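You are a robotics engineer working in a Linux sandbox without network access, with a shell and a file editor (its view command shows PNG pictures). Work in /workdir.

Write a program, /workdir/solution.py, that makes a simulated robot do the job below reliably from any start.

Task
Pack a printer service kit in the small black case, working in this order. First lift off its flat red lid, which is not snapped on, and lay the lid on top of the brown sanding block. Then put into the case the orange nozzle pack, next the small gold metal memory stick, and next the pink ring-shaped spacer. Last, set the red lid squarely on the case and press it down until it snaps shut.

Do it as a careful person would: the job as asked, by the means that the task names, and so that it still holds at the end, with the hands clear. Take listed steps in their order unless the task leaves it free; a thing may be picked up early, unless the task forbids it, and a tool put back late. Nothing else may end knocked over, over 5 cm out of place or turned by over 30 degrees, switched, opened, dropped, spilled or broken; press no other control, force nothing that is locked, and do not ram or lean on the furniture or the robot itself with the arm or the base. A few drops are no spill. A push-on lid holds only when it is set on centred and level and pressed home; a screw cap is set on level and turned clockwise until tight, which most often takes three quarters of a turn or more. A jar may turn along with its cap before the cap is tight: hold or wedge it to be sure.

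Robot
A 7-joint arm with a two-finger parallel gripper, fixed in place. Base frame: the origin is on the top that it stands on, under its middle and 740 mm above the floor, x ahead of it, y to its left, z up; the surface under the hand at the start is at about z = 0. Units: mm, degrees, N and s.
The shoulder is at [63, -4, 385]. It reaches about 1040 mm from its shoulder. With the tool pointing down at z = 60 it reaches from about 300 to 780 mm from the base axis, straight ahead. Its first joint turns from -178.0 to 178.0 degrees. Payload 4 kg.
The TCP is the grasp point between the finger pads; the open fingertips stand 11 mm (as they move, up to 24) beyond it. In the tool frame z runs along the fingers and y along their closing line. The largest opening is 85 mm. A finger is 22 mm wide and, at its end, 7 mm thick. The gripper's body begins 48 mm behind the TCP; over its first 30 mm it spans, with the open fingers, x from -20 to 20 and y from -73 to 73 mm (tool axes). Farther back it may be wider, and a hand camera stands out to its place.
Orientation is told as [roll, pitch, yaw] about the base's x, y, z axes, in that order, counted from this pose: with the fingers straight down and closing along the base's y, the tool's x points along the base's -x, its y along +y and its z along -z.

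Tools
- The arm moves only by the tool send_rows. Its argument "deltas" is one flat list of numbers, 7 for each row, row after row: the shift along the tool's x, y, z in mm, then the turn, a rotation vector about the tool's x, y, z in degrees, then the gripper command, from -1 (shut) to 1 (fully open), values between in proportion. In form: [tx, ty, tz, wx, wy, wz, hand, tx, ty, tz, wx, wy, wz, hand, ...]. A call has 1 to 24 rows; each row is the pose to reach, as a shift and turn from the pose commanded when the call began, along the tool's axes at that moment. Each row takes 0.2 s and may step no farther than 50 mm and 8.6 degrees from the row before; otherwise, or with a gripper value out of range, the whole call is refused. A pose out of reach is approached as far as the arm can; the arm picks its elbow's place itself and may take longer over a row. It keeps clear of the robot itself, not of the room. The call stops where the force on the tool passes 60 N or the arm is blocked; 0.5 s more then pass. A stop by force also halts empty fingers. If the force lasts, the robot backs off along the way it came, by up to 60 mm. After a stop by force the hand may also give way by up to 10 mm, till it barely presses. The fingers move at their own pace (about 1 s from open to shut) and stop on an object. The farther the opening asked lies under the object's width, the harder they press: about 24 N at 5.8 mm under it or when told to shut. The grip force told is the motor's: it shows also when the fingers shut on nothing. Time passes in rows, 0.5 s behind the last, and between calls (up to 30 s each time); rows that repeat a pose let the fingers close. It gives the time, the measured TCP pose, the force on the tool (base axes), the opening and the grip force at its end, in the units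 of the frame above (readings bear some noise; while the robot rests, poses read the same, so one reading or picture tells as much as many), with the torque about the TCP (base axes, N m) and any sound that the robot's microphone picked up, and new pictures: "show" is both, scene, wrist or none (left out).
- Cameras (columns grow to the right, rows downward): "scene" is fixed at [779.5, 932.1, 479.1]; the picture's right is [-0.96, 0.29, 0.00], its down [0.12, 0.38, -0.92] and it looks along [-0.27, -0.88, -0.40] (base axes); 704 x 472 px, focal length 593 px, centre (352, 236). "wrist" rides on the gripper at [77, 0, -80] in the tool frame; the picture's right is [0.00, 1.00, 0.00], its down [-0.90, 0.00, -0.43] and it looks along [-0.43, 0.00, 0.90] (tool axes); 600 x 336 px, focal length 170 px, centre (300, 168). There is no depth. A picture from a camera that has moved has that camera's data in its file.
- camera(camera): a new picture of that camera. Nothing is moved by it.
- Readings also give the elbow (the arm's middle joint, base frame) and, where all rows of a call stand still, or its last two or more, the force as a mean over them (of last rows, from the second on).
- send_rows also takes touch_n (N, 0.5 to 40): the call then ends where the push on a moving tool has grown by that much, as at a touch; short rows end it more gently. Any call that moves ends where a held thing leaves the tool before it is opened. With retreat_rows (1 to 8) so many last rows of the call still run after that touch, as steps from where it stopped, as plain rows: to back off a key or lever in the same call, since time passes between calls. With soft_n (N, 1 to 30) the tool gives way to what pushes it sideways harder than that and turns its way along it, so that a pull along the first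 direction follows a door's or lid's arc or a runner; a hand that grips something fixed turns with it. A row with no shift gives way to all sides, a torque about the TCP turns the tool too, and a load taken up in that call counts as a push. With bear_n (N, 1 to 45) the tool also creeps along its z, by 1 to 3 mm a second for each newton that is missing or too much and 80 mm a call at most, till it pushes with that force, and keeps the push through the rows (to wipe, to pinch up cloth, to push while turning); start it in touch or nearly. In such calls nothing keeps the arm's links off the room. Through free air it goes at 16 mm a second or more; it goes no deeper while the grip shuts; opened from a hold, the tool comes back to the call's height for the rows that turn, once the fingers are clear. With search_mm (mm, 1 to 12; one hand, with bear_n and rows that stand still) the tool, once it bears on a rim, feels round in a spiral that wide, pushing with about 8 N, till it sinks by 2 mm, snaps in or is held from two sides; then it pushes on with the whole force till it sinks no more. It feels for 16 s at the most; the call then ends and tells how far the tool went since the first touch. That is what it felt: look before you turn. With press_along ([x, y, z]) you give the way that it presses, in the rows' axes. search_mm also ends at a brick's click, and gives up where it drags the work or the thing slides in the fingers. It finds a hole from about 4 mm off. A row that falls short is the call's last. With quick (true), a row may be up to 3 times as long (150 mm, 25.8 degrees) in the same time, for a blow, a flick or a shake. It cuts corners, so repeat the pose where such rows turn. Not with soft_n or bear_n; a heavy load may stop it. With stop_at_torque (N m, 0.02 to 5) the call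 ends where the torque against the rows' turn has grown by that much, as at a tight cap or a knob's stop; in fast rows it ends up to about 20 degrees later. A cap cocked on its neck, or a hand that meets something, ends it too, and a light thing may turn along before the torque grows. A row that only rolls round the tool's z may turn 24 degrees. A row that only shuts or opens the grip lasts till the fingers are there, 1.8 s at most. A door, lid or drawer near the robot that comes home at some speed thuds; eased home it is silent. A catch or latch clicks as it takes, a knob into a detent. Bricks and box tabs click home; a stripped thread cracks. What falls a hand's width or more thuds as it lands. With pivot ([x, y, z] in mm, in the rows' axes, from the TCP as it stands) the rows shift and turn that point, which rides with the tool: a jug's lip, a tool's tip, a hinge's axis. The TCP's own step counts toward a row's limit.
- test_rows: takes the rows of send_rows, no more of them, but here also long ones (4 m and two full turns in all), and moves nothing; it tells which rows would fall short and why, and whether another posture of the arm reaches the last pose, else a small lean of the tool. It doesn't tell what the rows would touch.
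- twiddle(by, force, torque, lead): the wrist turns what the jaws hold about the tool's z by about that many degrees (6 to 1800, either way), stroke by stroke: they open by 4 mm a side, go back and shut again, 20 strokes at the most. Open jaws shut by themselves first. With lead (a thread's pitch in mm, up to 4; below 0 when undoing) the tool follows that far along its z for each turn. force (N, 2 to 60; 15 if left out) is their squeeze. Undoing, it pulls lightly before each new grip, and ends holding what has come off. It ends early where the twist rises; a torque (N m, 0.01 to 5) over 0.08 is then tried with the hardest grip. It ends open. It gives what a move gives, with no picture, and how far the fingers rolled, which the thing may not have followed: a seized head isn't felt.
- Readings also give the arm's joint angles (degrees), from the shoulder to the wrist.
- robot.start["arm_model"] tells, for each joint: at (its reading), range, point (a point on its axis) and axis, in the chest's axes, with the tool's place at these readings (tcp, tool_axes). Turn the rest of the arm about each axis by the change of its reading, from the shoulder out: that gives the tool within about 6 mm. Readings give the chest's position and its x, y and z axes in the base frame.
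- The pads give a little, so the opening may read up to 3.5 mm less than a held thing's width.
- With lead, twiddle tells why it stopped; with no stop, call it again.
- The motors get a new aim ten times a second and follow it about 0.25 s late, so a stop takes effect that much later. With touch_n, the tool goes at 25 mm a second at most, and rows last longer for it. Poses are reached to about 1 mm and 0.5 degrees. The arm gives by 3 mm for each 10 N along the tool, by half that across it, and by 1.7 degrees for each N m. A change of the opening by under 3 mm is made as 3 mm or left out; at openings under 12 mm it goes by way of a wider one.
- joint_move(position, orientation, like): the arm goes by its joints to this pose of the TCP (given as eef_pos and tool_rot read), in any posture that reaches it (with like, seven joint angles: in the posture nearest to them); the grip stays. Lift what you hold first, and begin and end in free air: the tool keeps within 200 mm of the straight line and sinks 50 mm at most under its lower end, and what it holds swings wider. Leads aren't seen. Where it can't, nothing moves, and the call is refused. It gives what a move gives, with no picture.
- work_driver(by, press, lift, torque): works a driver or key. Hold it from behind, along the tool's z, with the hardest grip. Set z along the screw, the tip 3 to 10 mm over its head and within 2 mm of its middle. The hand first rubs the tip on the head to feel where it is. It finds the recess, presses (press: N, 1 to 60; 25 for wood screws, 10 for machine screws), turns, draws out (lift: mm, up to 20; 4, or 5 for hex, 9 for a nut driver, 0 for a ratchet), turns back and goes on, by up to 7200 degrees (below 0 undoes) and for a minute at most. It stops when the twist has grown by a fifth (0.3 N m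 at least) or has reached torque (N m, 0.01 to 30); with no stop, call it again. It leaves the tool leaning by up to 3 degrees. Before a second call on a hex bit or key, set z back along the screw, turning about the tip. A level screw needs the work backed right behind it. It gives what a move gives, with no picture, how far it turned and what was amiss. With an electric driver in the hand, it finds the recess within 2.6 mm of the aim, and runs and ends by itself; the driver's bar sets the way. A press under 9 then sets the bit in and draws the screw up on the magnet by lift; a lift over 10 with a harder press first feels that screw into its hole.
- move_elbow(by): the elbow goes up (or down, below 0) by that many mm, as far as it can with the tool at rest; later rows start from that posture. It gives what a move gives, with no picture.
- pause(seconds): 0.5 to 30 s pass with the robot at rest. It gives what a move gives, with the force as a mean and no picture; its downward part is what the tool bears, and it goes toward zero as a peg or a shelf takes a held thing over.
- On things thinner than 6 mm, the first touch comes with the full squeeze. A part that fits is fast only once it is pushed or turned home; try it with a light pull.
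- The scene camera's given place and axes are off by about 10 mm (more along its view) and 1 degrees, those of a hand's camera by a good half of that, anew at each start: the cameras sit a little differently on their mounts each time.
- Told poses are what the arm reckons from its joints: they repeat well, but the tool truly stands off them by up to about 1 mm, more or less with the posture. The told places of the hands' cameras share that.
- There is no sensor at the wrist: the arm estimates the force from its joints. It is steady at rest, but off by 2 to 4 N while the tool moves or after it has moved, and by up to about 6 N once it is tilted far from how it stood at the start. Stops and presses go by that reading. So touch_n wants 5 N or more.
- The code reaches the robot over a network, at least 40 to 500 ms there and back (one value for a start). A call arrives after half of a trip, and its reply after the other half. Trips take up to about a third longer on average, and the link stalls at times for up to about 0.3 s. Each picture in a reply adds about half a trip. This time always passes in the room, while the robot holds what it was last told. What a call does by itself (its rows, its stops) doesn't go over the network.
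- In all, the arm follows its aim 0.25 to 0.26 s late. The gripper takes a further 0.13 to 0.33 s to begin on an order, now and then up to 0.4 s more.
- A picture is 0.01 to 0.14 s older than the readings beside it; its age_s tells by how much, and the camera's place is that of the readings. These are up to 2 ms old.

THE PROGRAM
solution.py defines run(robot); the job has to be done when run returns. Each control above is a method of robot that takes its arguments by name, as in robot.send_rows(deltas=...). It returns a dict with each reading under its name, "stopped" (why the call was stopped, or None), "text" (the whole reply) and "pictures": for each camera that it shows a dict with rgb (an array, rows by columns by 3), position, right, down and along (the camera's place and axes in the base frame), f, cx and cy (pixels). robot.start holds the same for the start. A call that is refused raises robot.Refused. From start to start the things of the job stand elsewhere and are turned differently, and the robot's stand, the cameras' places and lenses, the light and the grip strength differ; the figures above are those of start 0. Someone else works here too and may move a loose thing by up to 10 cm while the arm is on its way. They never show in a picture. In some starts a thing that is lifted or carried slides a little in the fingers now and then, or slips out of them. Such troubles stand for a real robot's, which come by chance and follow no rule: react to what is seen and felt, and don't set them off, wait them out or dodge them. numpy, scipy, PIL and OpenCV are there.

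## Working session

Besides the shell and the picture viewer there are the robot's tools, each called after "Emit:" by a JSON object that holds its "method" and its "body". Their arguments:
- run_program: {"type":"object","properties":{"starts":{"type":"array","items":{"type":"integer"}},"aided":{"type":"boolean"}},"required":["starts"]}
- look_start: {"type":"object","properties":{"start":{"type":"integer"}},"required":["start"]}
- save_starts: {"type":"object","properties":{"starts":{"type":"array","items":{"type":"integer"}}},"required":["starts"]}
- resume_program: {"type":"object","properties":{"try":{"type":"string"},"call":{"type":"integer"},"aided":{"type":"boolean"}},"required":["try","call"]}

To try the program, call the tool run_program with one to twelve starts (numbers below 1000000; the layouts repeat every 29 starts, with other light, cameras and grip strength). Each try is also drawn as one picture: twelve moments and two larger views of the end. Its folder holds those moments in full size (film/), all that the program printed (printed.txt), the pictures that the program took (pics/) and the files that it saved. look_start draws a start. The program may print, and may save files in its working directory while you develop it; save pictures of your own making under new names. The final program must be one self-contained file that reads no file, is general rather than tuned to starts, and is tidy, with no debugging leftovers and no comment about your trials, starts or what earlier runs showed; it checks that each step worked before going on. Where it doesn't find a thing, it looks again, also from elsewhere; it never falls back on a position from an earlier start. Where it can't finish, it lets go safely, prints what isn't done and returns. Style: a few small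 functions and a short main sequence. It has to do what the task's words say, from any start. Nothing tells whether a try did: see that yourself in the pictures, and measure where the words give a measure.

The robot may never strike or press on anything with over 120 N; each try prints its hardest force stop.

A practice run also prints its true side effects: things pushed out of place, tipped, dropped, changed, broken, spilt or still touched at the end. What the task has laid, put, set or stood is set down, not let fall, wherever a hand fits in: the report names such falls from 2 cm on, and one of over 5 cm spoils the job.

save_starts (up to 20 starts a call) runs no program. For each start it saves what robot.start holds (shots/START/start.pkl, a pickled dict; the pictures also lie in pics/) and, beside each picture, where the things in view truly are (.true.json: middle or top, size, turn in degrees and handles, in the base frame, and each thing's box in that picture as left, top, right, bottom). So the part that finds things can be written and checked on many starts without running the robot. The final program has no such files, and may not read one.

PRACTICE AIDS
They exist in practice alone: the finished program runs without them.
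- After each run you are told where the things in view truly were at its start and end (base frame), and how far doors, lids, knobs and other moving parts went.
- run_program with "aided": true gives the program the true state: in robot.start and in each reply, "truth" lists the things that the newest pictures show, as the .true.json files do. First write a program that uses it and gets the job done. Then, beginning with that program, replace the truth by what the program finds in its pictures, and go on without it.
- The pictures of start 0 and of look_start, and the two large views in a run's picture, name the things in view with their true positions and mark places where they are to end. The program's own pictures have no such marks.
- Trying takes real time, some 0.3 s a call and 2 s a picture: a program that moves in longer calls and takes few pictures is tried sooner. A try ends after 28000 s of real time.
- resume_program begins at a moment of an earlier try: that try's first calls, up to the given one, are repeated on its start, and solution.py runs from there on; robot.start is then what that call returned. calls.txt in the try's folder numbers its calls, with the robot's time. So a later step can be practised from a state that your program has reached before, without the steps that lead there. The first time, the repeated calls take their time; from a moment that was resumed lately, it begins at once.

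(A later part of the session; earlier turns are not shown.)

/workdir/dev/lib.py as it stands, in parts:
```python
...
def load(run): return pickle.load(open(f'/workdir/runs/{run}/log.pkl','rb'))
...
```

View /tmp/o.png

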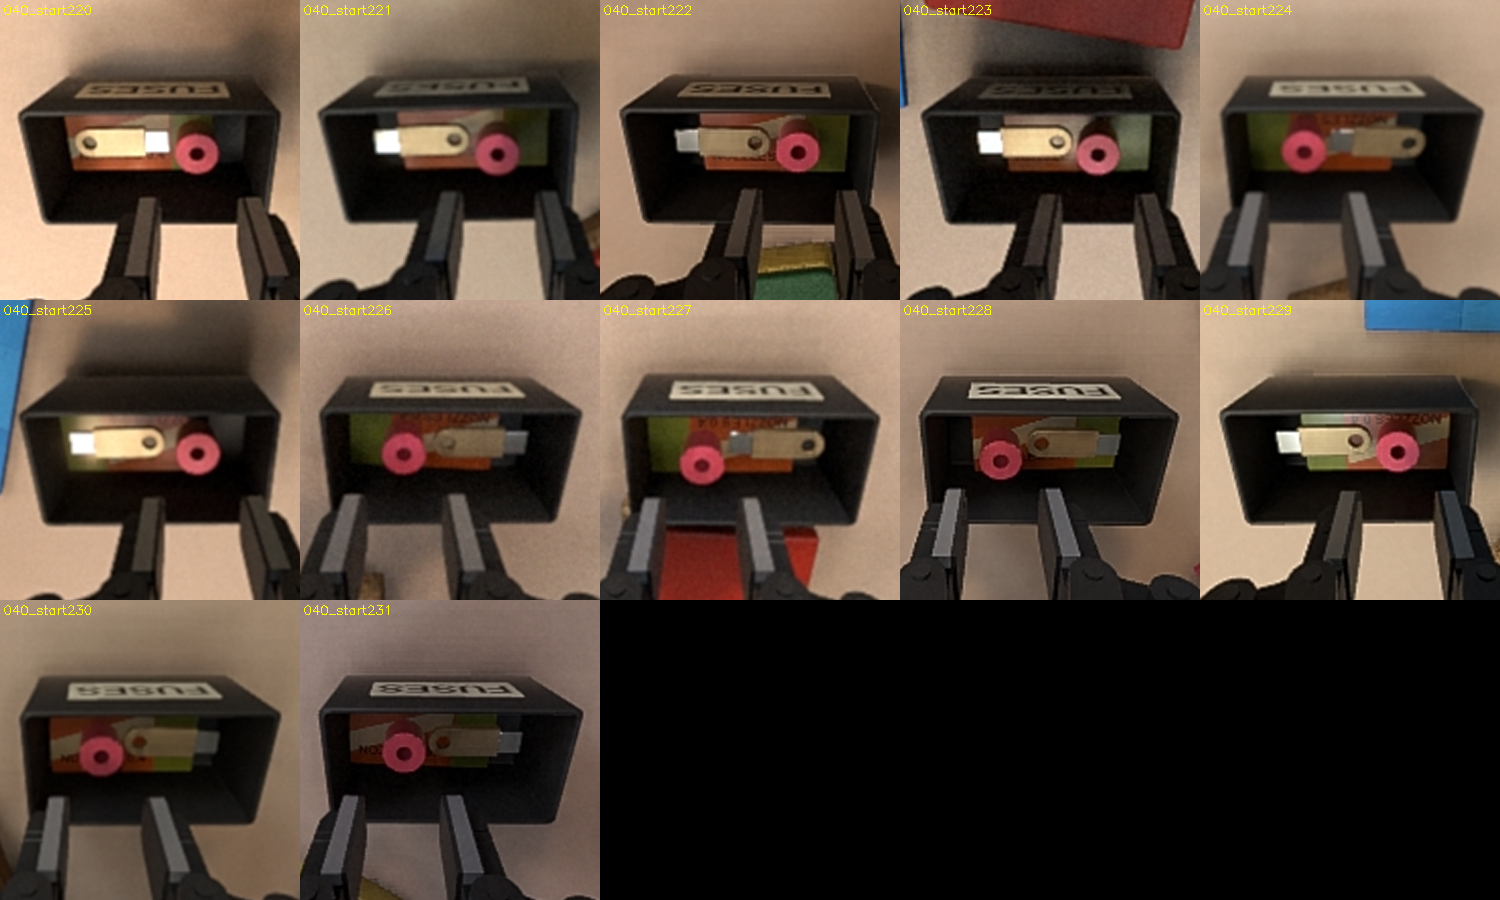

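Emit:
{"method": "run_program", "body": {"starts": [232,233,234,235,236,237,238,239,240,241,242,243]}}

```text
start 232: the program ran to its end; ended at 291 s after 140 calls; force stops 0; side effects: none; picture: runs/041_start232/film.png
truly, at the start (base frame, mm): fuse case lid middle [525.0, 41.0, 67.0], turned 84.0 degrees; sanding block middle [407.0, 170.0, 15.0], turned 138.0 degrees; nozzle pack middle [810.0, 228.0, 9.0], turned 35.0 degrees; fuse case middle [525.0, 40.0, 30.0], turned 84.0 degrees; metal memory stick middle [355.0, 53.0, 3.0], turned -91.0 degrees; pink printed spacer middle [647.0, 414.0, 10.0], turned -1.0 degrees; pink printed cube middle [588.0, -88.0, 13.0], turned 116.0 degrees; steel tweezers middle [434.0, -80.0, 4.0], turned 166.0 degrees; grey printed bracket middle [490.0, -152.0, 18.0], turned -32.0 degrees; blue printed gear middle [585.0, -150.0, 10.0], turned 79.0 degrees; tweezer leaf middle [437.0, -86.0, 4.0], turned to -0.0 degrees (shut 0.0, open 4.0); blue printed hook middle [651.0, -123.0, 8.0], turned -106.0 degrees; green printed cube middle [710.0, -65.0, 13.0], turned -143.0 degrees; cross screwdriver middle [480.0, -220.0, 15.0], turned -178.0 degrees; white printed spacer middle [698.0, -166.0, 10.0], turned 42.0 degrees; hex key middle [670.0, -215.0, 3.0], turned -175.0 degrees
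truly, at the end (base frame, mm): fuse case lid middle [526.0, 40.0, 67.0], turned 83.0 degrees; sanding block middle [407.0, 170.0, 15.0], turned 138.0 degrees; fuse case middle [527.0, 40.0, 30.0], turned 84.0 degrees; pink printed cube middle [588.0, -88.0, 13.0], turned 116.0 degrees; steel tweezers middle [434.0, -80.0, 4.0], turned 166.0 degrees; tweezer leaf middle [437.0, -86.0, 4.0], turned to -0.0 degrees (shut 0.0, open 4.0); grey printed bracket middle [490.0, -152.0, 18.0], turned -32.0 degrees; blue printed gear middle [585.0, -150.0, 10.0], turned 79.0 degrees; green printed cube middle [710.0, -65.0, 13.0], turned -143.0 degrees; stuck first layer middle [750.0, 90.0, 9.0], turned 180.0 degrees; spare build plate middle [750.0, 90.0, 3.0], turned 180.0 degrees; ruler middle [750.0, -15.0, 2.0], turned 180.0 degrees; cross screwdriver middle [480.0, -220.0, 15.0], turned -178.0 degrees; white printed spacer middle [698.0, -166.0, 10.0], turned 42.0 degrees; sponge middle [250.0, 100.0, 16.0]; orange printed gear middle [765.0, -100.0, 10.0], turned 180.0 degrees
truly, parts that move: tweezer leaf turns from 0 (shut) to 4 (open) degrees: -0 at the start, -0 to -0 on the way, -0 at the end
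end 291 snapped True cpu 18

start 233: the program ran to its end; ended at 280 s after 148 calls; force stops 0; side effects: none; picture: runs/041_start233/film.png
truly, at the start (base frame, mm): fuse case lid middle [363.0, 228.0, 67.0], turned -57.0 degrees; sanding block middle [381.0, 68.0, 15.0], turned -62.0 degrees; nozzle pack middle [708.0, 428.0, 9.0], turned 170.0 degrees; fuse case middle [362.0, 228.0, 30.0], turned -57.0 degrees; metal memory stick middle [414.0, 406.0, 3.0], turned -171.0 degrees; pink printed spacer middle [470.0, 124.0, 10.0], turned 34.0 degrees; sponge middle [250.0, 150.0, 16.0]
truly, at the end (base frame, mm): fuse case lid middle [363.0, 229.0, 67.0], turned -57.0 degrees; sanding block middle [381.0, 68.0, 15.0], turned -62.0 degrees; fuse case middle [363.0, 229.0, 30.0], turned -57.0 degrees; sponge middle [250.0, 150.0, 16.0]; tweezer leaf middle [437.0, -36.0, 4.0], turned to -0.0 degrees (shut 0.0, open 4.0); steel tweezers middle [434.0, -30.0, 4.0], turned 166.0 degrees; grey printed bracket middle [490.0, -102.0, 18.0], turned -32.0 degrees; pink printed cube middle [588.0, -38.0, 13.0], turned 116.0 degrees; wire brush middle [300.0, -118.0, 20.0], turned -179.0 degrees; microfibre cloth middle [23.0, 55.0, 3.0], its own corners [[174.0, 222.0, 3.0], [-142.0, 205.0, 4.0], [-128.0, -111.0, 3.0], [190.0, -96.0, 5.0]], 100% lying open; blue printed gear middle [585.0, -100.0, 10.0], turned 79.0 degrees; stuck first layer middle [750.0, 140.0, 9.0], turned 180.0 degrees; spare build plate middle [750.0, 140.0, 3.0], turned 180.0 degrees
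truly, parts that move: tweezer leaf turns from 0 (shut) to 4 (open) degrees: -0 at the start, -0 to -0 on the way, -0 at the end
end 280 snapped True cpu 25

start 234: the program ran to its end; ended at 277 s after 153 calls; force stops 0; side effects: none; picture: runs/041_start234/film.png
truly, at the start (base frame, mm): fuse case lid middle [388.0, 207.0, 67.0], turned 180.0 degrees; sanding block middle [526.0, 74.0, 15.0], turned 29.0 degrees; nozzle pack middle [394.0, 310.0, 9.0], turned 177.0 degrees; fuse case middle [388.0, 207.0, 30.0], turned 180.0 degrees; metal memory stick middle [240.0, 448.0, 3.0], turned -161.0 degrees; pink printed spacer middle [561.0, 393.0, 10.0], turned 130.0 degrees; sponge middle [250.0, 150.0, 16.0]
truly, at the end (base frame, mm): fuse case lid middle [389.0, 206.0, 67.0], turned 179.0 degrees; sanding block middle [526.0, 74.0, 15.0], turned 29.0 degrees; fuse case middle [388.0, 206.0, 30.0], turned 180.0 degrees; sponge middle [250.0, 150.0, 16.0]; tweezer leaf middle [437.0, -36.0, 4.0], turned to -0.0 degrees (shut 0.0, open 4.0); steel tweezers middle [434.0, -30.0, 4.0], turned 166.0 degrees; pink printed cube middle [588.0, -38.0, 13.0], turned 116.0 degrees; grey printed bracket middle [490.0, -102.0, 18.0], turned -32.0 degrees; wire brush middle [300.0, -118.0, 20.0], turned -179.0 degrees; blue printed gear middle [585.0, -100.0, 10.0], turned 79.0 degrees; stuck first layer middle [750.0, 140.0, 9.0], turned 180.0 degrees; spare build plate middle [750.0, 140.0, 3.0], turned 180.0 degrees; cross screwdriver middle [480.0, -170.0, 15.0], turned -178.0 degrees; blue printed hook middle [651.0, -73.0, 8.0], turned -106.0 degrees; green printed cube middle [710.0, -15.0, 13.0], turned -143.0 degrees; microfibre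 cloth middle [23.0, 55.0, 3.0], its own corners [[174.0, 222.0, 3.0], [-142.0, 205.0, 4.0], [-128.0, -111.0, 3.0], [190.0, -96.0, 5.0]], 100% lying open
truly, parts that move: tweezer leaf turns from 0 (shut) to 4 (open) degrees: -0 at the start, -0 to -0 on the way, -0 at the end
199 heard thud
199 RETRY the spacer slipped out
Trying again: the spacer slipped out.
end 277 snapped True cpu 21

start 235: the program ran to its end; ended at 344 s after 181 calls; force stops 0; side effects: none; picture: runs/041_start235/film.png
truly, at the start (base frame, mm): fuse case lid middle [443.0, -104.0, 67.0], turned 98.0 degrees; sanding block middle [203.0, -221.0, 15.0], turned -116.0 degrees; nozzle pack middle [442.0, -274.0, 9.0], turned -173.0 degrees; fuse case middle [443.0, -105.0, 30.0], turned 98.0 degrees; metal memory stick middle [598.0, 2.0, 3.0], turned -44.0 degrees; pink printed spacer middle [433.0, 71.0, 10.0], turned -111.0 degrees; sponge middle [283.0, -71.0, 16.0]; steel tweezers middle [285.0, -328.0, 4.0], turned 121.0 degrees; tweezer leaf middle [284.0, -334.0, 4.0], turned to -0.0 degrees (shut 0.0, open 4.0); pink printed cube middle [389.0, -443.0, 13.0], turned 71.0 degrees; stuck first layer middle [629.0, -431.0, 9.0], turned 135.0 degrees; spare build plate middle [629.0, -431.0, 3.0], turned 135.0 degrees
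truly, at the end (base frame, mm): fuse case lid middle [444.0, -104.0, 67.0], turned 99.0 degrees; sanding block middle [203.0, -221.0, 15.0], turned -115.0 degrees; fuse case middle [444.0, -105.0, 30.0], turned 98.0 degrees; sponge middle [283.0, -71.0, 16.0]; tweezer leaf middle [284.0, -334.0, 4.0], turned to -0.0 degrees (shut 0.0, open 4.0); steel tweezers middle [285.0, -328.0, 4.0], turned 121.0 degrees; pink printed cube middle [389.0, -443.0, 13.0], turned 71.0 degrees; grey printed bracket middle [274.0, -419.0, 18.0], turned -77.0 degrees; wire brush middle [129.0, -296.0, 20.0], turned 136.0 degrees; spare build plate middle [629.0, -431.0, 3.0], turned 135.0 degrees; blue printed gear middle [343.0, -484.0, 10.0], turned 34.0 degrees; microfibre cloth middle [55.0, 22.0, 3.0], its own corners [[280.0, 35.0, 3.0], [45.0, 245.0, 4.0], [-169.0, 12.0, 3.0], [66.0, -203.0, 5.0]], 100% lying open
truly, parts that move: tweezer leaf turns from 0 (shut) to 4 (open) degrees: -0 at the start, -0 to -0 on the way, -0 at the end
146 RETRY the pack slipped out
Trying again: the pack slipped out.
174 RETRY the fingers missed the pack
Trying again: the fingers missed the pack.
192 RETRY the pack has moved
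Trying again: the pack has moved.
end 344 snapped True cpu 25

start 236: the program ran to its end; ended at 301 s after 163 calls; force stops 0; side effects: none; picture: runs/041_start236/film.png
truly, at the start (base frame, mm): fuse case lid middle [417.0, -105.0, 67.0], turned -132.0 degrees; sanding block middle [503.0, -193.0, 15.0], turned 156.0 degrees; nozzle pack middle [721.0, -103.0, 9.0], turned 86.0 degrees; fuse case middle [417.0, -104.0, 30.0], turned -132.0 degrees; metal memory stick middle [275.0, 95.0, 3.0], turned 110.0 degrees; pink printed spacer middle [595.0, -50.0, 10.0], turned 112.0 degrees; grey printed bracket middle [274.0, -419.0, 18.0], turned -77.0 degrees; steel tweezers middle [285.0, -328.0, 4.0], turned 121.0 degrees; tweezer leaf middle [284.0, -334.0, 4.0], turned to -0.0 degrees (shut 0.0, open 4.0); pink printed cube middle [389.0, -443.0, 13.0], turned 71.0 degrees; cross screwdriver middle [219.0, -460.0, 15.0], turned 137.0 degrees; blue printed gear middle [343.0, -484.0, 10.0], turned 34.0 degrees; blue printed hook middle [408.0, -512.0, 8.0], turned -151.0 degrees; wire brush middle [129.0, -296.0, 20.0], turned 136.0 degrees; insulating tape middle [-28.0, -424.0, 430.0], turned 135.0 degrees; hex key middle [357.0, -590.0, 3.0], turned 140.0 degrees
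truly, at the end (base frame, mm): fuse case lid middle [416.0, -105.0, 67.0], turned -133.0 degrees; sanding block middle [503.0, -193.0, 15.0], turned 156.0 degrees; fuse case middle [416.0, -105.0, 30.0], turned -132.0 degrees; sponge middle [283.0, -71.0, 16.0]; tweezer leaf middle [284.0, -334.0, 4.0], turned to -0.0 degrees (shut 0.0, open 4.0); steel tweezers middle [285.0, -328.0, 4.0], turned 121.0 degrees; pink printed cube middle [389.0, -443.0, 13.0], turned 71.0 degrees; grey printed bracket middle [274.0, -419.0, 18.0], turned -77.0 degrees; wire brush middle [129.0, -296.0, 20.0], turned 136.0 degrees; microfibre cloth middle [55.0, 22.0, 3.0], its own corners [[280.0, 35.0, 3.0], [45.0, 245.0, 4.0], [-169.0, 12.0, 3.0], [66.0, -203.0, 5.0]], 100% lying open; blue printed gear middle [343.0, -484.0, 10.0], turned 34.0 degrees; stuck first layer middle [629.0, -431.0, 9.0], turned 135.0 degrees; spare build plate middle [629.0, -431.0, 3.0], turned 135.0 degrees; cross screwdriver middle [219.0, -460.0, 15.0], turned 137.0 degrees; blue printed hook middle [408.0, -512.0, 8.0], turned -151.0 degrees; green printed cube middle [491.0, -513.0, 13.0], turned 172.0 degrees
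truly, parts that move: tweezer leaf turns from 0 (shut) to 4 (open) degrees: -0 at the start, -0 to -0 on the way, -0 at the end
172 RETRY the stick slipped out
Trying again: the stick slipped out.
end 300 snapped True cpu 25

start 237: the program ran to its end; ended at 1057 s after 534 calls; force stops 0; side effects: none; picture: runs/041_start237/film.png
truly, at the start (base frame, mm): fuse case lid middle [381.0, 246.0, 67.0], turned 0.0 degrees; sanding block middle [458.0, 137.0, 15.0], turned 79.0 degrees; nozzle pack middle [810.0, 345.0, 9.0], turned 21.0 degrees; fuse case middle [381.0, 246.0, 30.0], turned 0.0 degrees; metal memory stick middle [420.0, 306.0, 3.0], turned -21.0 degrees; pink printed spacer middle [480.0, 518.0, 10.0], turned -161.0 degrees; sponge middle [250.0, 200.0, 16.0]
truly, at the end (base frame, mm): fuse case lid middle [459.0, 136.0, 36.0], turned 80.0 degrees; sanding block middle [458.0, 137.0, 15.0], turned 79.0 degrees; nozzle pack middle [370.0, 246.0, 13.0], turned 0.0 degrees; fuse case middle [381.0, 245.0, 30.0], turned 0.0 degrees; metal memory stick middle [441.0, 374.0, 3.0], turned -140.0 degrees; pink printed spacer middle [480.0, 518.0, 10.0], turned -161.0 degrees; sponge middle [250.0, 200.0, 16.0]; stuck first layer middle [750.0, 190.0, 9.0], turned 180.0 degrees; steel tweezers middle [434.0, 20.0, 4.0], turned 166.0 degrees; spare build plate middle [750.0, 190.0, 3.0], turned 180.0 degrees; tweezer leaf middle [437.0, 14.0, 4.0], turned to -0.0 degrees (shut 0.0, open 4.0); pink printed cube middle [588.0, 12.0, 13.0], turned 116.0 degrees
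truly, parts that move: tweezer leaf turns from 0 (shut) to 4 (open) degrees: -0 at the start, -0 to -0 on the way, -0 at the end
391. 111.] [ 47.  46.  -1. 101.   4.  23.  -8.]
410 RETRY the stick had to be moved first
Trying again: the stick had to be moved first.
452 LAID stick True [586. 382. 109.] [36. 63. -0. 57.  0. 60. -3.]
452 RETRY the stick had to be moved first
Trying again: the stick had to be moved first.
494 LAID stick True [422. 397. 109.] [47. 51. -1. 87.  1. 43. -5.]
494 RETRY the stick had to be moved first
Trying again: the stick had to be moved first.
540 LAID stick True [577. 397. 111.] [46. 68. -2. 49. 22. 70. 67.]
540 RETRY the stick had to be moved first
Trying again: the stick had to be moved first.
597 LAID stick True [424. 398. 110.] [48. 51.  0. 86. -0. 43. -4.]
597 RETRY the stick had to be moved first
Trying again: the stick had to be moved first.
639 LAID stick True [586. 383. 109.] [36. 64.  0. 56. -0. 61. -3.]
639 RETRY the stick had to be moved first
Trying again: the stick had to be moved first.
679 LAID stick True [416. 391. 111.] [ 47.  46.  -1. 101.   4.  23.  -8.]
679 RETRY the stick had to be moved first
Trying again: the stick had to be moved first.
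719 LAID stick True [572. 372. 112.] [36. 52. -0. 89.  5. 20. -8.]
719 RETRY the stick had to be moved first
Trying again: the stick had to be moved first.
766 LAID stick True [423. 398. 105.] [47. 51. -0. 86.  0. 42. -4.]
766 RETRY the stick had to be moved first
Trying again: the stick had to be moved first.
815 LAID stick True [587. 382. 110.] [36. 63. -0. 56.  0. 60. -3.]
815 RETRY the stick had to be moved first
Trying again: the stick had to be moved first.
864 LAID stick True [423. 398. 106.] [47. 51. -1. 87.  1. 42. -5.]
864 RETRY the stick had to be moved first
Trying again: the stick had to be moved first.
913 LAID stick True [586. 382. 110.] [36. 63. -1. 56.  2. 61. -3.]
913 RETRY the stick had to be moved first
Trying again: the stick had to be moved first.
954 LAID stick True [423. 398. 109.] [46. 51. -2. 86.  2. 43. -6.]
954 RETRY the stick had to be moved first
Trying again: the stick had to be moved first.
1003 LAID stick True [586. 382. 105.] [36. 64.  0. 56. -1. 60. -2.]
1003 RETRY the stick had to be moved first
Trying again: the stick had to be moved first.
1054 LAID stick True [443. 375. 110.] [44. 51. -0. 87.  1. 42. -5.]
1054 RETRY the stick had to be moved first
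Trying again: the stick had to be moved first.
Stopped: it kept going wrong. Not done: put the memory stick into the case; put the spacer into the case; snap the lid shut on the case.
end 1058 snapped False cpu 163

start 238: the program ran to its end; ended at 368 s after 167 calls; force stops 0; side effects: none; picture: runs/041_start238/film.png
truly, at the start (base frame, mm): fuse case lid middle [449.0, 362.0, 67.0], turned 180.0 degrees; sanding block middle [462.0, 145.0, 15.0], turned 48.0 degrees; nozzle pack middle [687.0, 361.0, 9.0], turned -141.0 degrees; fuse case middle [450.0, 362.0, 30.0], turned 180.0 degrees; metal memory stick middle [378.0, 521.0, 3.0], turned -160.0 degrees; pink printed spacer middle [595.0, 529.0, 10.0], turned 165.0 degrees; sponge middle [250.0, 200.0, 16.0]
truly, at the end (base frame, mm): fuse case lid middle [450.0, 363.0, 66.0], turned -180.0 degrees; sanding block middle [462.0, 145.0, 15.0], turned 48.0 degrees; fuse case middle [450.0, 363.0, 30.0], turned 180.0 degrees; sponge middle [250.0, 200.0, 16.0]; stuck first layer middle [750.0, 190.0, 9.0], turned 180.0 degrees; steel tweezers middle [434.0, 20.0, 4.0], turned 166.0 degrees; spare build plate middle [750.0, 190.0, 3.0], turned 180.0 degrees; tweezer leaf middle [437.0, 14.0, 4.0], turned to -0.0 degrees (shut 0.0, open 4.0); pink printed cube middle [588.0, 12.0, 13.0], turned 116.0 degrees; grey printed bracket middle [490.0, -52.0, 18.0], turned -32.0 degrees; ruler middle [750.0, 85.0, 2.0], turned 180.0 degrees; green printed cube middle [710.0, 35.0, 13.0], turned -143.0 degrees
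truly, parts that move: tweezer leaf turns from 0 (shut) to 4 (open) degrees: -0 at the start, -0 to -0 on the way, -0 at the end
153 RETRY the pack slipped out
Trying again: the pack slipped out.
end 368 snapped True cpu 30

start 239: the program ran to its end; ended at 416 s after 201 calls; force stops 0; side effects: none; picture: runs/041_start239/film.png
truly, at the start (base frame, mm): fuse case lid middle [533.0, 204.0, 67.0], turned 149.0 degrees; sanding block middle [363.0, 115.0, 15.0], turned -50.0 degrees; nozzle pack middle [848.0, 286.0, 9.0], turned 102.0 degrees; fuse case middle [534.0, 204.0, 30.0], turned 149.0 degrees; metal memory stick middle [204.0, 392.0, 3.0], turned -143.0 degrees; pink printed spacer middle [603.0, 428.0, 10.0], turned -37.0 degrees; pink printed cube middle [588.0, -38.0, 13.0], turned 116.0 degrees; steel tweezers middle [434.0, -30.0, 4.0], turned 166.0 degrees; tweezer leaf middle [437.0, -36.0, 4.0], turned to -0.0 degrees (shut 0.0, open 4.0); stuck first layer middle [750.0, 140.0, 9.0], turned 180.0 degrees; spare build plate middle [750.0, 140.0, 3.0], turned 180.0 degrees; green printed cube middle [710.0, -15.0, 13.0], turned -143.0 degrees; grey printed bracket middle [490.0, -102.0, 18.0], turned -32.0 degrees; blue printed gear middle [585.0, -100.0, 10.0], turned 79.0 degrees; blue printed hook middle [651.0, -73.0, 8.0], turned -106.0 degrees; ruler middle [750.0, 35.0, 2.0], turned 180.0 degrees
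truly, at the end (base frame, mm): fuse case lid middle [535.0, 205.0, 66.0], turned 150.0 degrees; sanding block middle [363.0, 115.0, 15.0], turned -50.0 degrees; fuse case middle [535.0, 205.0, 30.0], turned 149.0 degrees; stuck first layer middle [750.0, 140.0, 9.0], turned 180.0 degrees; spare build plate middle [750.0, 140.0, 3.0], turned 180.0 degrees; pink printed cube middle [588.0, -38.0, 13.0], turned 116.0 degrees; steel tweezers middle [434.0, -30.0, 4.0], turned 166.0 degrees; tweezer leaf middle [437.0, -36.0, 4.0], turned to -0.0 degrees (shut 0.0, open 4.0); ruler middle [750.0, 35.0, 2.0], turned 180.0 degrees; green printed cube middle [710.0, -15.0, 13.0], turned -143.0 degrees; sponge middle [250.0, 150.0, 16.0]; blue printed hook middle [651.0, -73.0, 8.0], turned -106.0 degrees; grey printed bracket middle [490.0, -102.0, 18.0], turned -32.0 degrees; blue printed gear middle [585.0, -100.0, 10.0], turned 79.0 degrees; orange printed gear middle [765.0, -50.0, 10.0], turned 180.0 degrees; white printed spacer middle [698.0, -116.0, 10.0], turned 42.0 degrees
truly, parts that move: tweezer leaf turns from 0 (shut) to 4 (open) degrees: -0 at the start, -0 to -0 on the way, -0 at the end
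166 RETRY the fingers missed the pack
Trying again: the fingers missed the pack.
194 RETRY the pack has moved
Trying again: the pack has moved.
241 LAID pack True [442. 336. 101.] [ 44.  51.  -0. 132.  -7. -43.   0.]
241 RETRY the pack had to be moved first
Trying again: the pack had to be moved first.
end 416 snapped True cpu 37

start 240: the program ran to its end; ended at 292 s after 152 calls; force stops 0; side effects: none; picture: runs/041_start240/film.png
truly, at the start (base frame, mm): fuse case lid middle [247.0, -525.0, 67.0], turned -171.0 degrees; sanding block middle [65.0, -272.0, 15.0], turned -63.0 degrees; nozzle pack middle [391.0, -628.0, 9.0], turned -49.0 degrees; fuse case middle [248.0, -525.0, 30.0], turned -171.0 degrees; metal memory stick middle [504.0, -494.0, 3.0], turned -143.0 degrees; pink printed spacer middle [348.0, -307.0, 10.0], turned 31.0 degrees; sponge middle [200.0, -250.0, 16.0]
truly, at the end (base frame, mm): fuse case lid middle [248.0, -527.0, 67.0], turned -171.0 degrees; sanding block middle [65.0, -272.0, 15.0], turned -63.0 degrees; fuse case middle [248.0, -527.0, 30.0], turned -171.0 degrees; stuck first layer middle [190.0, -750.0, 9.0], turned 90.0 degrees; spare build plate middle [190.0, -750.0, 3.0], turned 90.0 degrees; pink printed cube middle [12.0, -588.0, 13.0], turned 26.0 degrees; steel tweezers middle [20.0, -434.0, 4.0], turned 76.0 degrees; tweezer leaf middle [14.0, -437.0, 4.0], turned to -0.0 degrees (shut 0.0, open 4.0); sponge middle [200.0, -250.0, 16.0]; ruler middle [85.0, -750.0, 2.0], turned 90.0 degrees; grey printed bracket middle [-52.0, -490.0, 18.0], turned -122.0 degrees; blue printed hook middle [-23.0, -651.0, 8.0], turned 164.0 degrees; blue printed gear middle [-50.0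, -585.0, 10.0], turned -11.0 degrees; white printed spacer middle [-66.0, -698.0, 10.0], turned -48.0 degrees; cross screwdriver middle [-120.0, -480.0, 15.0], turned 92.0 degrees; orange printed star middle [31.0, -818.0, 6.0], turned 63.0 degrees
truly, parts that move: tweezer leaf turns from 0 (shut) to 4 (open) degrees: -0 at the start, -0 to -0 on the way, -0 at the end; sliding caliper jaw slides from 0 (shut) to 150 (open) mm: 21 at the start, 21 to 21 on the way, 21 at the end
67 confirm pack [-260. -450.    9.] False pic 15
end 291 snapped True cpu 25

start 241: the program ran to its end; ended at 347 s after 167 calls; force stops 2, the hardest at 60 N; side effects: none; picture: runs/041_start241/film.png
truly, at the start (base frame, mm): fuse case lid middle [575.0, 199.0, 67.0], turned 90.0 degrees; sanding block middle [424.0, 96.0, 15.0], turned 44.0 degrees; nozzle pack middle [721.0, 356.0, 9.0], turned 139.0 degrees; fuse case middle [575.0, 198.0, 30.0], turned 90.0 degrees; metal memory stick middle [368.0, 260.0, 3.0], turned -103.0 degrees; pink printed spacer middle [569.0, 284.0, 10.0], turned 169.0 degrees; masking tape middle [390.0, -380.0, 433.0], turned 180.0 degrees; orange filament spool middle [610.0, -380.0, 453.0], turned -140.0 degrees; insulating tape middle [280.0, -320.0, 430.0], turned 180.0 degrees; cross screwdriver middle [480.0, -170.0, 15.0], turned -178.0 degrees; parts bin middle [465.0, -335.0, 63.0], turned 180.0 degrees; grey printed bracket middle [490.0, -102.0, 18.0], turned -32.0 degrees; blue printed gear middle [585.0, -100.0, 10.0], turned 79.0 degrees; screw bin middle [630.0, -335.0, 63.0], turned 180.0 degrees; hex key middle [670.0, -165.0, 3.0], turned -175.0 degrees; pink printed cube middle [588.0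, -38.0, 13.0], turned 116.0 degrees
truly, at the end (base frame, mm): fuse case lid middle [577.0, 198.0, 66.0], turned 89.0 degrees; sanding block middle [424.0, 96.0, 15.0], turned 44.0 degrees; fuse case middle [577.0, 198.0, 30.0], turned 90.0 degrees; stuck first layer middle [752.0, 140.0, 9.0], turned 180.0 degrees; spare build plate middle [752.0, 140.0, 3.0], turned 180.0 degrees; pink printed cube middle [588.0, -38.0, 13.0], turned 116.0 degrees; ruler middle [750.0, 35.0, 2.0], turned 180.0 degrees; green printed cube middle [710.0, -15.0, 13.0], turned -143.0 degrees; steel tweezers middle [434.0, -30.0, 4.0], turned 166.0 degrees; tweezer leaf middle [437.0, -36.0, 4.0], turned to -0.0 degrees (shut 0.0, open 4.0); blue printed hook middle [651.0, -73.0, 8.0], turned -106.0 degrees; blue printed gear middle [585.0, -100.0, 10.0], turned 79.0 degrees; grey printed bracket middle [490.0, -102.0, 18.0], turned -32.0 degrees; orange printed gear middle [765.0, -50.0, 10.0], turned 180.0 degrees; orange printed star middle [818.0, -19.0, 6.0], turned 153.0 degrees; sponge middle [250.0, 150.0, 16.0]
truly, parts that move: tweezer leaf turns from 0 (shut) to 4 (open) degrees: -0 at the start, -0 to -0 on the way, -0 at the end
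7 RETRY the hand was stopped on its way up
Trying again: the hand was stopped on its way up.
13 RETRY the hand was stopped on its way
Trying again: the hand was stopped on its way.
240 RETRY the fingers missed the spacer
Trying again: the fingers missed the spacer.
259 RETRY the spacer has moved
Trying again: the spacer has moved.
end 346 snapped True cpu 33

start 242: the program ran to its end; ended at 264 s after 146 calls; force stops 0; side effects: none; picture: runs/041_start242/film.png
truly, at the start (base frame, mm): fuse case lid middle [424.0, 225.0, 67.0], turned -134.0 degrees; sanding block middle [519.0, 73.0, 15.0], turned -79.0 degrees; nozzle pack middle [505.0, 411.0, 9.0], turned 3.0 degrees; fuse case middle [425.0, 225.0, 30.0], turned -134.0 degrees; metal memory stick middle [341.0, 424.0, 3.0], turned 150.0 degrees; pink printed spacer middle [406.0, 320.0, 10.0], turned -36.0 degrees; steel tweezers middle [434.0, -30.0, 4.0], turned 166.0 degrees; tweezer leaf middle [437.0, -36.0, 4.0], turned to -0.0 degrees (shut 0.0, open 4.0); pink printed cube middle [588.0, -38.0, 13.0], turned 116.0 degrees; grey printed bracket middle [490.0, -102.0, 18.0], turned -32.0 degrees; sponge middle [250.0, 150.0, 16.0]; blue printed gear middle [585.0, -100.0, 10.0], turned 79.0 degrees; blue printed hook middle [651.0, -73.0, 8.0], turned -106.0 degrees; green printed cube middle [710.0, -15.0, 13.0], turned -143.0 degrees; cross screwdriver middle [480.0, -170.0, 15.0], turned -178.0 degrees; wire brush middle [300.0, -118.0, 20.0], turned -179.0 degrees
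truly, at the end (base frame, mm): fuse case lid middle [424.0, 226.0, 67.0], turned -134.0 degrees; sanding block middle [519.0, 73.0, 15.0], turned -79.0 degrees; fuse case middle [424.0, 226.0, 30.0], turned -134.0 degrees; sponge middle [250.0, 150.0, 16.0]; steel tweezers middle [434.0, -30.0, 4.0], turned 166.0 degrees; tweezer leaf middle [437.0, -36.0, 4.0], turned to -0.0 degrees (shut 0.0, open 4.0); pink printed cube middle [588.0, -38.0, 13.0], turned 116.0 degrees; grey printed bracket middle [490.0, -102.0, 18.0], turned -32.0 degrees; stuck first layer middle [750.0, 140.0, 9.0], turned 180.0 degrees; spare build plate middle [750.0, 140.0, 3.0], turned 180.0 degrees; blue printed gear middle [585.0, -100.0, 10.0], turned 79.0 degrees; wire brush middle [300.0, -118.0, 20.0], turned -179.0 degrees; green printed cube middle [710.0, -15.0, 13.0], turned -143.0 degrees; blue printed hook middle [651.0, -73.0, 8.0], turned -106.0 degrees; ruler middle [750.0, 35.0, 2.0], turned 180.0 degrees; cross screwdriver middle [480.0, -170.0, 15.0], turned -178.0 degrees
truly, parts that move: tweezer leaf turns from 0 (shut) to 4 (open) degrees: -0 at the start, -0 to -0 on the way, -0 at the end
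end 264 snapped True cpu 29

start 243: the program ran to its end; ended at 265 s after 144 calls; force stops 0; side effects: none; picture: runs/041_start243/film.png
truly, at the start (base frame, mm): fuse case lid middle [407.0, 157.0, 67.0], turned -122.0 degrees; sanding block middle [533.0, 16.0, 15.0], turned -175.0 degrees; nozzle pack middle [650.0, 354.0, 9.0], turned -92.0 degrees; fuse case middle [407.0, 157.0, 30.0], turned -122.0 degrees; metal memory stick middle [342.0, 295.0, 3.0], turned 138.0 degrees; pink printed spacer middle [567.0, 298.0, 10.0], turned 72.0 degrees; sponge middle [250.0, 100.0, 16.0]
truly, at the end (base frame, mm): fuse case lid middle [405.0, 157.0, 67.0], turned -122.0 degrees; sanding block middle [533.0, 16.0, 15.0], turned -175.0 degrees; fuse case middle [405.0, 158.0, 30.0], turned -122.0 degrees; sponge middle [250.0, 100.0, 16.0]; tweezer leaf middle [437.0, -86.0, 4.0], turned to -0.0 degrees (shut 0.0, open 4.0); steel tweezers middle [434.0, -80.0, 4.0], turned 166.0 degrees; pink printed cube middle [588.0, -88.0, 13.0], turned 116.0 degrees; grey printed bracket middle [490.0, -152.0, 18.0], turned -32.0 degrees; wire brush middle [300.0, -168.0, 20.0], turned -179.0 degrees; stuck first layer middle [750.0, 90.0, 9.0], turned 180.0 degrees; spare build plate middle [750.0, 90.0, 3.0], turned 180.0 degrees; blue printed gear middle [585.0, -150.0, 10.0], turned 79.0 degrees; green printed cube middle [710.0, -65.0, 13.0], turned -143.0 degrees; blue printed hook middle [651.0, -123.0, 8.0], turned -106.0 degrees; cross screwdriver middle [480.0, -220.0, 15.0], turned -178.0 degrees; ruler middle [750.0, -15.0, 2.0], turned 180.0 degrees
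truly, parts that move: tweezer leaf turns from 0 (shut) to 4 (open) degrees: -0 at the start, -0 to -0 on the way, -0 at the end
end 265 snapped True cpu 31
```

```bash
cd /workdir; head -22 runs/041_start241/events.txt | cut -c1-200; echo; grep -v '^[0-9]* #' runs/041_start237/events.txt | sed -n '/grip pack/,$p' | head -50 | cut -c1-160
```

```text
5 #1 joint_move [498.2, -207.4, 276.2] [-14, 27, 14, 99, -4, 48, -53] w85.1/0.2 F[-2.2, -0.9, 1.2] the force on the tool passed its limit at 60 N (the readings are from after the stop); the commanded 
7 #2 send_rows [488.7, -197.3, 283.9] [-16, 28, 13, 93, -7, 59, -50] w85.1/0.0 F[0.0, -2.1, -2.9] stopped in row 4: the arm was blocked (hand on something outside); the commanded pose is now the measu
7 RETRY the hand was stopped on its way up
8 #3 send_rows [488.3, -196.9, 283.6] [-16, 28, 13, 94, -6, 58, -50] w85.1/0.1 F[0.3, -2.2, -2.7] None None
12 #4 joint_move [503.5, -202.3, 269.5] [-23, 25, 2, 103, 0, 41, -5] w85.1/0.1 F[-0.1, -0.8, -2.0] the force on the tool passed its limit at 60 N (the readings are from after the stop); the commanded 
13 #5 send_rows [503.3, -201.9, 319.1] [-23, 21, 2, 98, 0, 49, -6] w85.1/0.1 F[-1.4, 1.5, -0.9] None None
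13 RETRY the hand was stopped on its way
14 #6 send_rows [503.4, -202.1, 319.0] [-23, 21, 2, 98, 0, 49, -6] w85.1/0.0 F[-1.4, 2.0, -1.0] None None
16 #7 joint_move [505.7, -199.6, 260.0] [-25, 27, 0, 102, 0, 41, 4] w85.1/0.0 F[-0.5, -1.1, 0.2] None None
pic 0 wrist
pic 1 wrist
21 #10 joint_move [559.8, 78.4, 260.4] [-11, 35, 0, 97, -41, 56, 56] w85.1/0.0 F[-0.5, -1.3, -1.8] None None
pic 2 wrist
21 fit lid 0.75 [578.0, 207.0, 67.0] moved 9
23 #12 joint_move [565.7, 143.0, 167.1] [-3, 45, 0, 100, -52, 44, 64] w85.1/0.1 F[-1.2, -2.6, -2.9] None None
pic 3 wrist
23 fit lid 0.78 [578.0, 204.0, 67.0] moved 3
23 confirm lid [584. 200.  67.] True pic 3
28 #14 joint_move [501.9, 177.3, 239.3] [22, 22, 0, 121, 6, 11, -8] w85.1/0.1 F[0.3, 0.1, -2.4] None None
pic 4 wrist
28 fit lid 0.99 [578.0, 204.0, 67.0] moved 1
35 #16 joint_move [578.3, 204.4, 196.9] [21, 45, -1, 80, 1, 56, 97] w85.1/0.0 F[-1.3, -0.2, -2.4] None None

114 grip pack (40, 60, 0.7, array([769., 329.,  27.]), 34)
pic 30 wrist
121 fit pack 0.91 [810.0, 345.0, 9.0] moved 0
121 grip pack (40, 60, 0.7, array([770., 329.,  27.]), 34)
pic 31 wrist
136 load pack [25.1  0.1 41.4] [397.0, 345.0, 120.0]
136 fit case 0.88 [381.0, 244.0, 30.0] moved 2
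pic 32 wrist
138 load pack [25.4  0.4 41.8] [397.0, 244.0, 122.0]
138 fit case 0.58 [380.0, 245.0, 30.0] moved 1
pic 33 wrist
147 fit case 0.86 [381.0, 244.0, 30.0] moved 1
147 fit pack 0.86 [369.0, 245.0, 13.0] moved 28
pic 34 wrist
pic 35 wrist
152 fit pack 0.9 [368.0, 244.0, 13.0] moved 2
pic 36 wrist
154 fit pack 0.88 [391.0, 257.0, 47.0] moved 42
154 confirm pack [370. 245.  13.] True pic 36
154 grip stick None
pic 37 wrist
158 grip stick (np.int64(50), np.int64(70), 2.0, array([420., 306.,  22.]), 0)
pic 38 wrist
164 fit stick 0.8 [420.0, 307.0, 3.0] moved 1
164 grip stick (np.int64(50), np.int64(70), 2.0, array([420., 307.,  22.]), 0)
188 LAID stick True [596. 368. 104.] [34. 64. -0. 56.  0. 60. -2.]
188 RETRY the stick had to be moved first
pic 39 wrist
pic 40 wrist
192 fit stick 0.81 [596.0, 367.0, 3.0] moved 1
pic 41 wrist
194 fit stick 0.92 [596.0, 367.0, 3.0] moved 1
194 confirm stick [596. 368.   3.] True pic 41
194 grip stick None
pic 42 wrist
207 grip stick (np.int64(16), np.int64(36), 0.0, array([596., 367.,  25.]), 0)
pic 43 wrist
217 fit stick 0.76 [596.0, 367.0, 3.0] moved 0
217 grip stick (np.int64(16), np.int64(36), 0.0, array([596., 367.,  25.]), 0)
244 LAID stick True [444. 372. 109.] [44. 51. -1. 87.  0. 42. -4.]
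244 RETRY the stick had to be moved first
pic 44 wrist
pic 45 wrist
247 fit stick 0.82 [444.0, 372.0, 3.0] moved 0
pic 46 wrist
249 fit stick 0.79 [444.0, 372.0, 3.0] moved 1
249 confirm stick [444. 372.   3.] True pic 46
249 grip stick None
pic 47 wrist
257 grip stick (np.int64(16), np.int64(36), 0.0, array([444., 372.,  25.]), 0)
```

View /workdir/runs/041_start241/film.png

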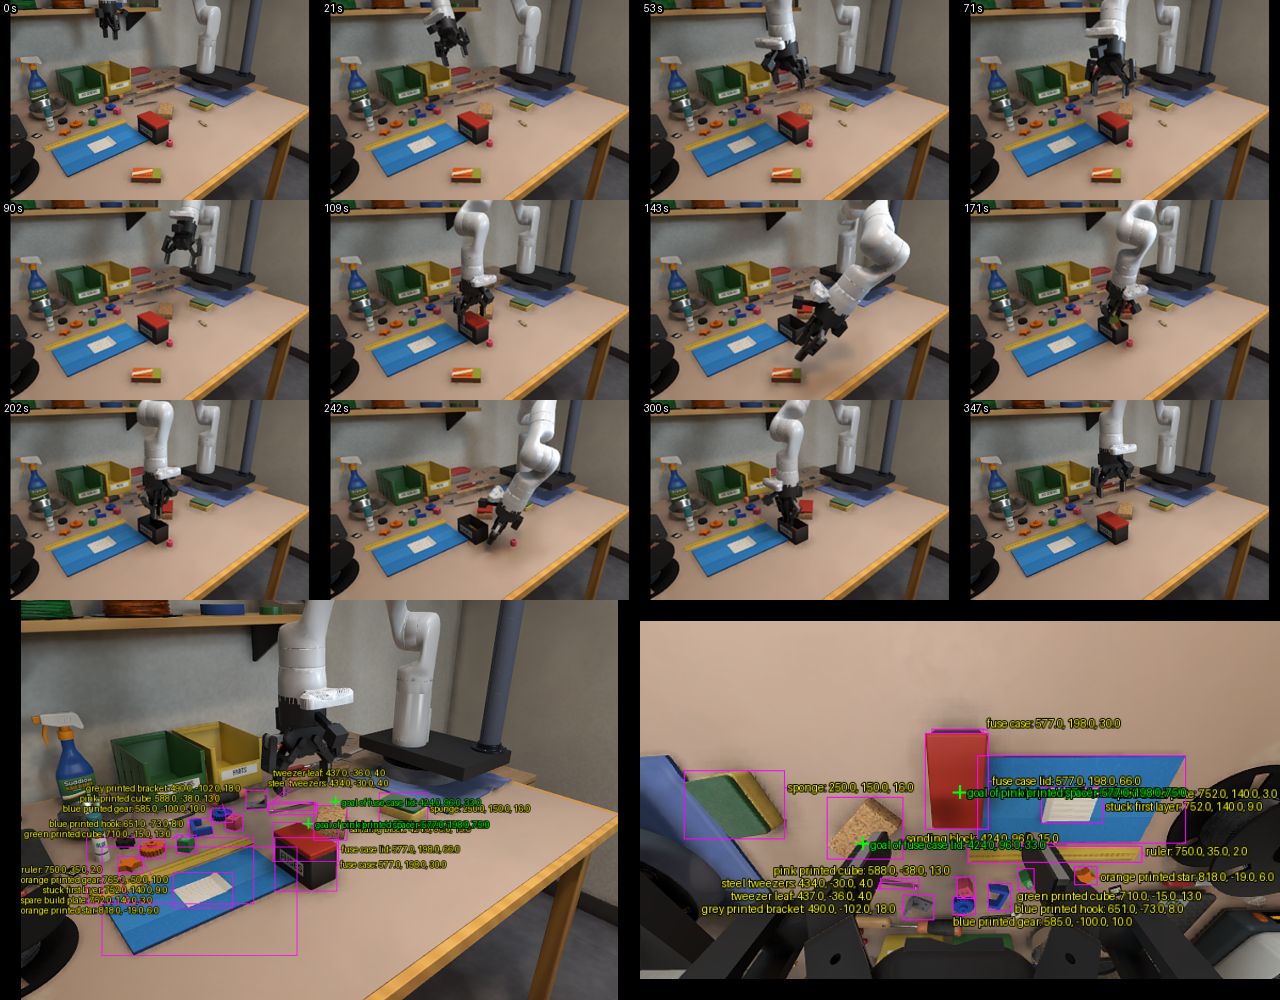

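```bash
cd /workdir; ls shots | tr '\n' ' '; python3 - <<'EOF'
import pickle,glob
s=pickle.load(open(sorted(glob.glob('/workdir/shots/*/start.pkl'))[0],'rb')); print(s.keys(), s['pictures']['scene'].keys()); print([(j['range']) for j in s['arm_model']['joints']] if 'joints' in s['arm_model'] else s['arm_model'])
EOF
ls shots/0 shots/0/pics 2>/dev/null
```

```text
0 1 10 11 12 13 14 15 16 17 18 19 2 20 21 22 23 24 25 26 27 28 29 3 30 31 32 33 34 35 36 37 38 39 4 5 6 7 8 9 dict_keys(['stopped', 'text', 'time', 'eef_pos', 'tool_rot', 'ft_force', 'torque', 'grip_width', 'grasp_force', 'joint angles', 'elbow', 'chest position', 'chest axes', 'pictures', 'arm_model']) dict_keys(['position', 'right', 'down', 'along', 'f', 'cx', 'cy', 'age_s', 'rgb'])
{'at': [36.04, 30.6, -11.03, 83.36, 6.05, 66.66, 131.96], 'range': [[-175.0, 175.0], [-126.0, 126.0], [-175.0, 175.0], [2.0, 145.0], [-175.0, 175.0], [-117.0, 117.0], [-175.0, 175.0]], 'point': [[60.0, 0.0, -128.3], [63.2, -4.3, 0.0], [153.5, 53.5, 181.1], [235.6, 121.0, 362.8], [359.1, 267.6, 280.7], [424.0, 339.9, 238.7], [423.7, 340.1, 71.3]], 'axis': [[0.0, 0.0, 1.0], [-0.5884, 0.8086, 0.0], [-0.4116, -0.2995, -0.8607], [-0.7107, 0.6967, 0.0974], [-0.6143, -0.6821, 0.3967], [-0.7429, 0.6694, 0.0007], [0.001, 0.0, 1.0]], 'slides': [False, False, False, False, False, False, False], 'tcp': [423.6, 340.1, -70.8], 'tool_axes': [[-1.0, 0.0012, 0.001], [0.0012, 1.0, 0.0], [-0.001, 0.0, -1.0]]}
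shots/0:
pics
start.pkl

shots/0/pics:
000_scene.json
000_scene.png
000_scene.true.json
000_wrist.json
000_wrist.png
000_wrist.true.json
```

Emit:
{"method": "save_starts", "body": {"starts": [241,1000,1001,1002,1003,1004,1005,1006,1007,1008,1009,1010,1011,1012,1013,1014,1015,1016,1017,1018]}}

```text
shots/241: start.pkl, pics/000_scene.true.json, pics/000_wrist.true.json
shots/1000: start.pkl, pics/000_scene.true.json, pics/000_wrist.true.json
shots/1001: start.pkl, pics/000_scene.true.json, pics/000_wrist.true.json
shots/1002: start.pkl, pics/000_scene.true.json, pics/000_wrist.true.json
shots/1003: start.pkl, pics/000_scene.true.json, pics/000_wrist.true.json
shots/1004: start.pkl, pics/000_scene.true.json, pics/000_wrist.true.json
shots/1005: start.pkl, pics/000_scene.true.json, pics/000_wrist.true.json
shots/1006: start.pkl, pics/000_scene.true.json, pics/000_wrist.true.json
shots/1007: start.pkl, pics/000_scene.true.json, pics/000_wrist.true.json
shots/1008: start.pkl, pics/000_scene.true.json, pics/000_wrist.true.json
shots/1009: start.pkl, pics/000_scene.true.json, pics/000_wrist.true.json
shots/1010: start.pkl, pics/000_scene.true.json, pics/000_wrist.true.json
shots/1011: start.pkl, pics/000_scene.true.json, pics/000_wrist.true.json
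shots/1012: start.pkl, pics/000_scene.true.json, pics/000_wrist.true.json
shots/1013: start.pkl, pics/000_scene.true.json, pics/000_wrist.true.json
shots/1014: start.pkl, pics/000_scene.true.json, pics/000_wrist.true.json
shots/1015: start.pkl, pics/000_scene.true.json, pics/000_wrist.true.json
shots/1016: start.pkl, pics/000_scene.true.json, pics/000_wrist.true.json
shots/1017: start.pkl, pics/000_scene.true.json, pics/000_wrist.true.json
shots/1018: start.pkl, pics/000_scene.true.json, pics/000_wrist.true.json
```

Emit:
{"method": "save_starts", "body": {"starts": [1019,1020,1021,1022,1023,1024,1025,1026,1027,1028,1029,1030,1031,1032,1033,1034,1035,1036,1037,1038]}}

```text
shots/1019: start.pkl, pics/000_scene.true.json, pics/000_wrist.true.json
shots/1020: start.pkl, pics/000_scene.true.json, pics/000_wrist.true.json
shots/1021: start.pkl, pics/000_scene.true.json, pics/000_wrist.true.json
shots/1022: start.pkl, pics/000_scene.true.json, pics/000_wrist.true.json
shots/1023: start.pkl, pics/000_scene.true.json, pics/000_wrist.true.json
shots/1024: start.pkl, pics/000_scene.true.json, pics/000_wrist.true.json
shots/1025: start.pkl, pics/000_scene.true.json, pics/000_wrist.true.json
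shots/1026: start.pkl, pics/000_scene.true.json, pics/000_wrist.true.json
shots/1027: start.pkl, pics/000_scene.true.json, pics/000_wrist.true.json
shots/1028: start.pkl, pics/000_scene.true.json, pics/000_wrist.true.json
shots/1029: start.pkl, pics/000_scene.true.json, pics/000_wrist.true.json
shots/1030: start.pkl, pics/000_scene.true.json, pics/000_wrist.true.json
shots/1031: start.pkl, pics/000_scene.true.json, pics/000_wrist.true.json
shots/1032: start.pkl, pics/000_scene.true.json, pics/000_wrist.true.json
shots/1033: start.pkl, pics/000_scene.true.json, pics/000_wrist.true.json
shots/1034: start.pkl, pics/000_scene.true.json, pics/000_wrist.true.json
shots/1035: start.pkl, pics/000_scene.true.json, pics/000_wrist.true.json
shots/1036: start.pkl, pics/000_scene.true.json, pics/000_wrist.true.json
shots/1037: start.pkl, pics/000_scene.true.json, pics/000_wrist.true.json
shots/1038: start.pkl, pics/000_scene.true.json, pics/000_wrist.true.json
```

Emit:
{"method": "save_starts", "body": {"starts": [1039,1040,1041,1042,1043,1044,1045,1046,1047,1048,1049,1050,1051,1052,1053,1054,1055,1056,1057,1058]}}

```text
shots/1039: start.pkl, pics/000_scene.true.json, pics/000_wrist.true.json
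shots/1040: start.pkl, pics/000_scene.true.json, pics/000_wrist.true.json
shots/1041: start.pkl, pics/000_scene.true.json, pics/000_wrist.true.json
shots/1042: start.pkl, pics/000_scene.true.json, pics/000_wrist.true.json
shots/1043: start.pkl, pics/000_scene.true.json, pics/000_wrist.true.json
shots/1044: start.pkl, pics/000_scene.true.json, pics/000_wrist.true.json
shots/1045: start.pkl, pics/000_scene.true.json, pics/000_wrist.true.json
shots/1046: start.pkl, pics/000_scene.true.json, pics/000_wrist.true.json
shots/1047: start.pkl, pics/000_scene.true.json, pics/000_wrist.true.json
shots/1048: start.pkl, pics/000_scene.true.json, pics/000_wrist.true.json
shots/1049: start.pkl, pics/000_scene.true.json, pics/000_wrist.true.json
shots/1050: start.pkl, pics/000_scene.true.json, pics/000_wrist.true.json
shots/1051: start.pkl, pics/000_scene.true.json, pics/000_wrist.true.json
shots/1052: start.pkl, pics/000_scene.true.json, pics/000_wrist.true.json
shots/1053: start.pkl, pics/000_scene.true.json, pics/000_wrist.true.json
shots/1054: start.pkl, pics/000_scene.true.json, pics/000_wrist.true.json
shots/1055: start.pkl, pics/000_scene.true.json, pics/000_wrist.true.json
shots/1056: start.pkl, pics/000_scene.true.json, pics/000_wrist.true.json
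shots/1057: start.pkl, pics/000_scene.true.json, pics/000_wrist.true.json
shots/1058: start.pkl, pics/000_scene.true.json, pics/000_wrist.true.json
```

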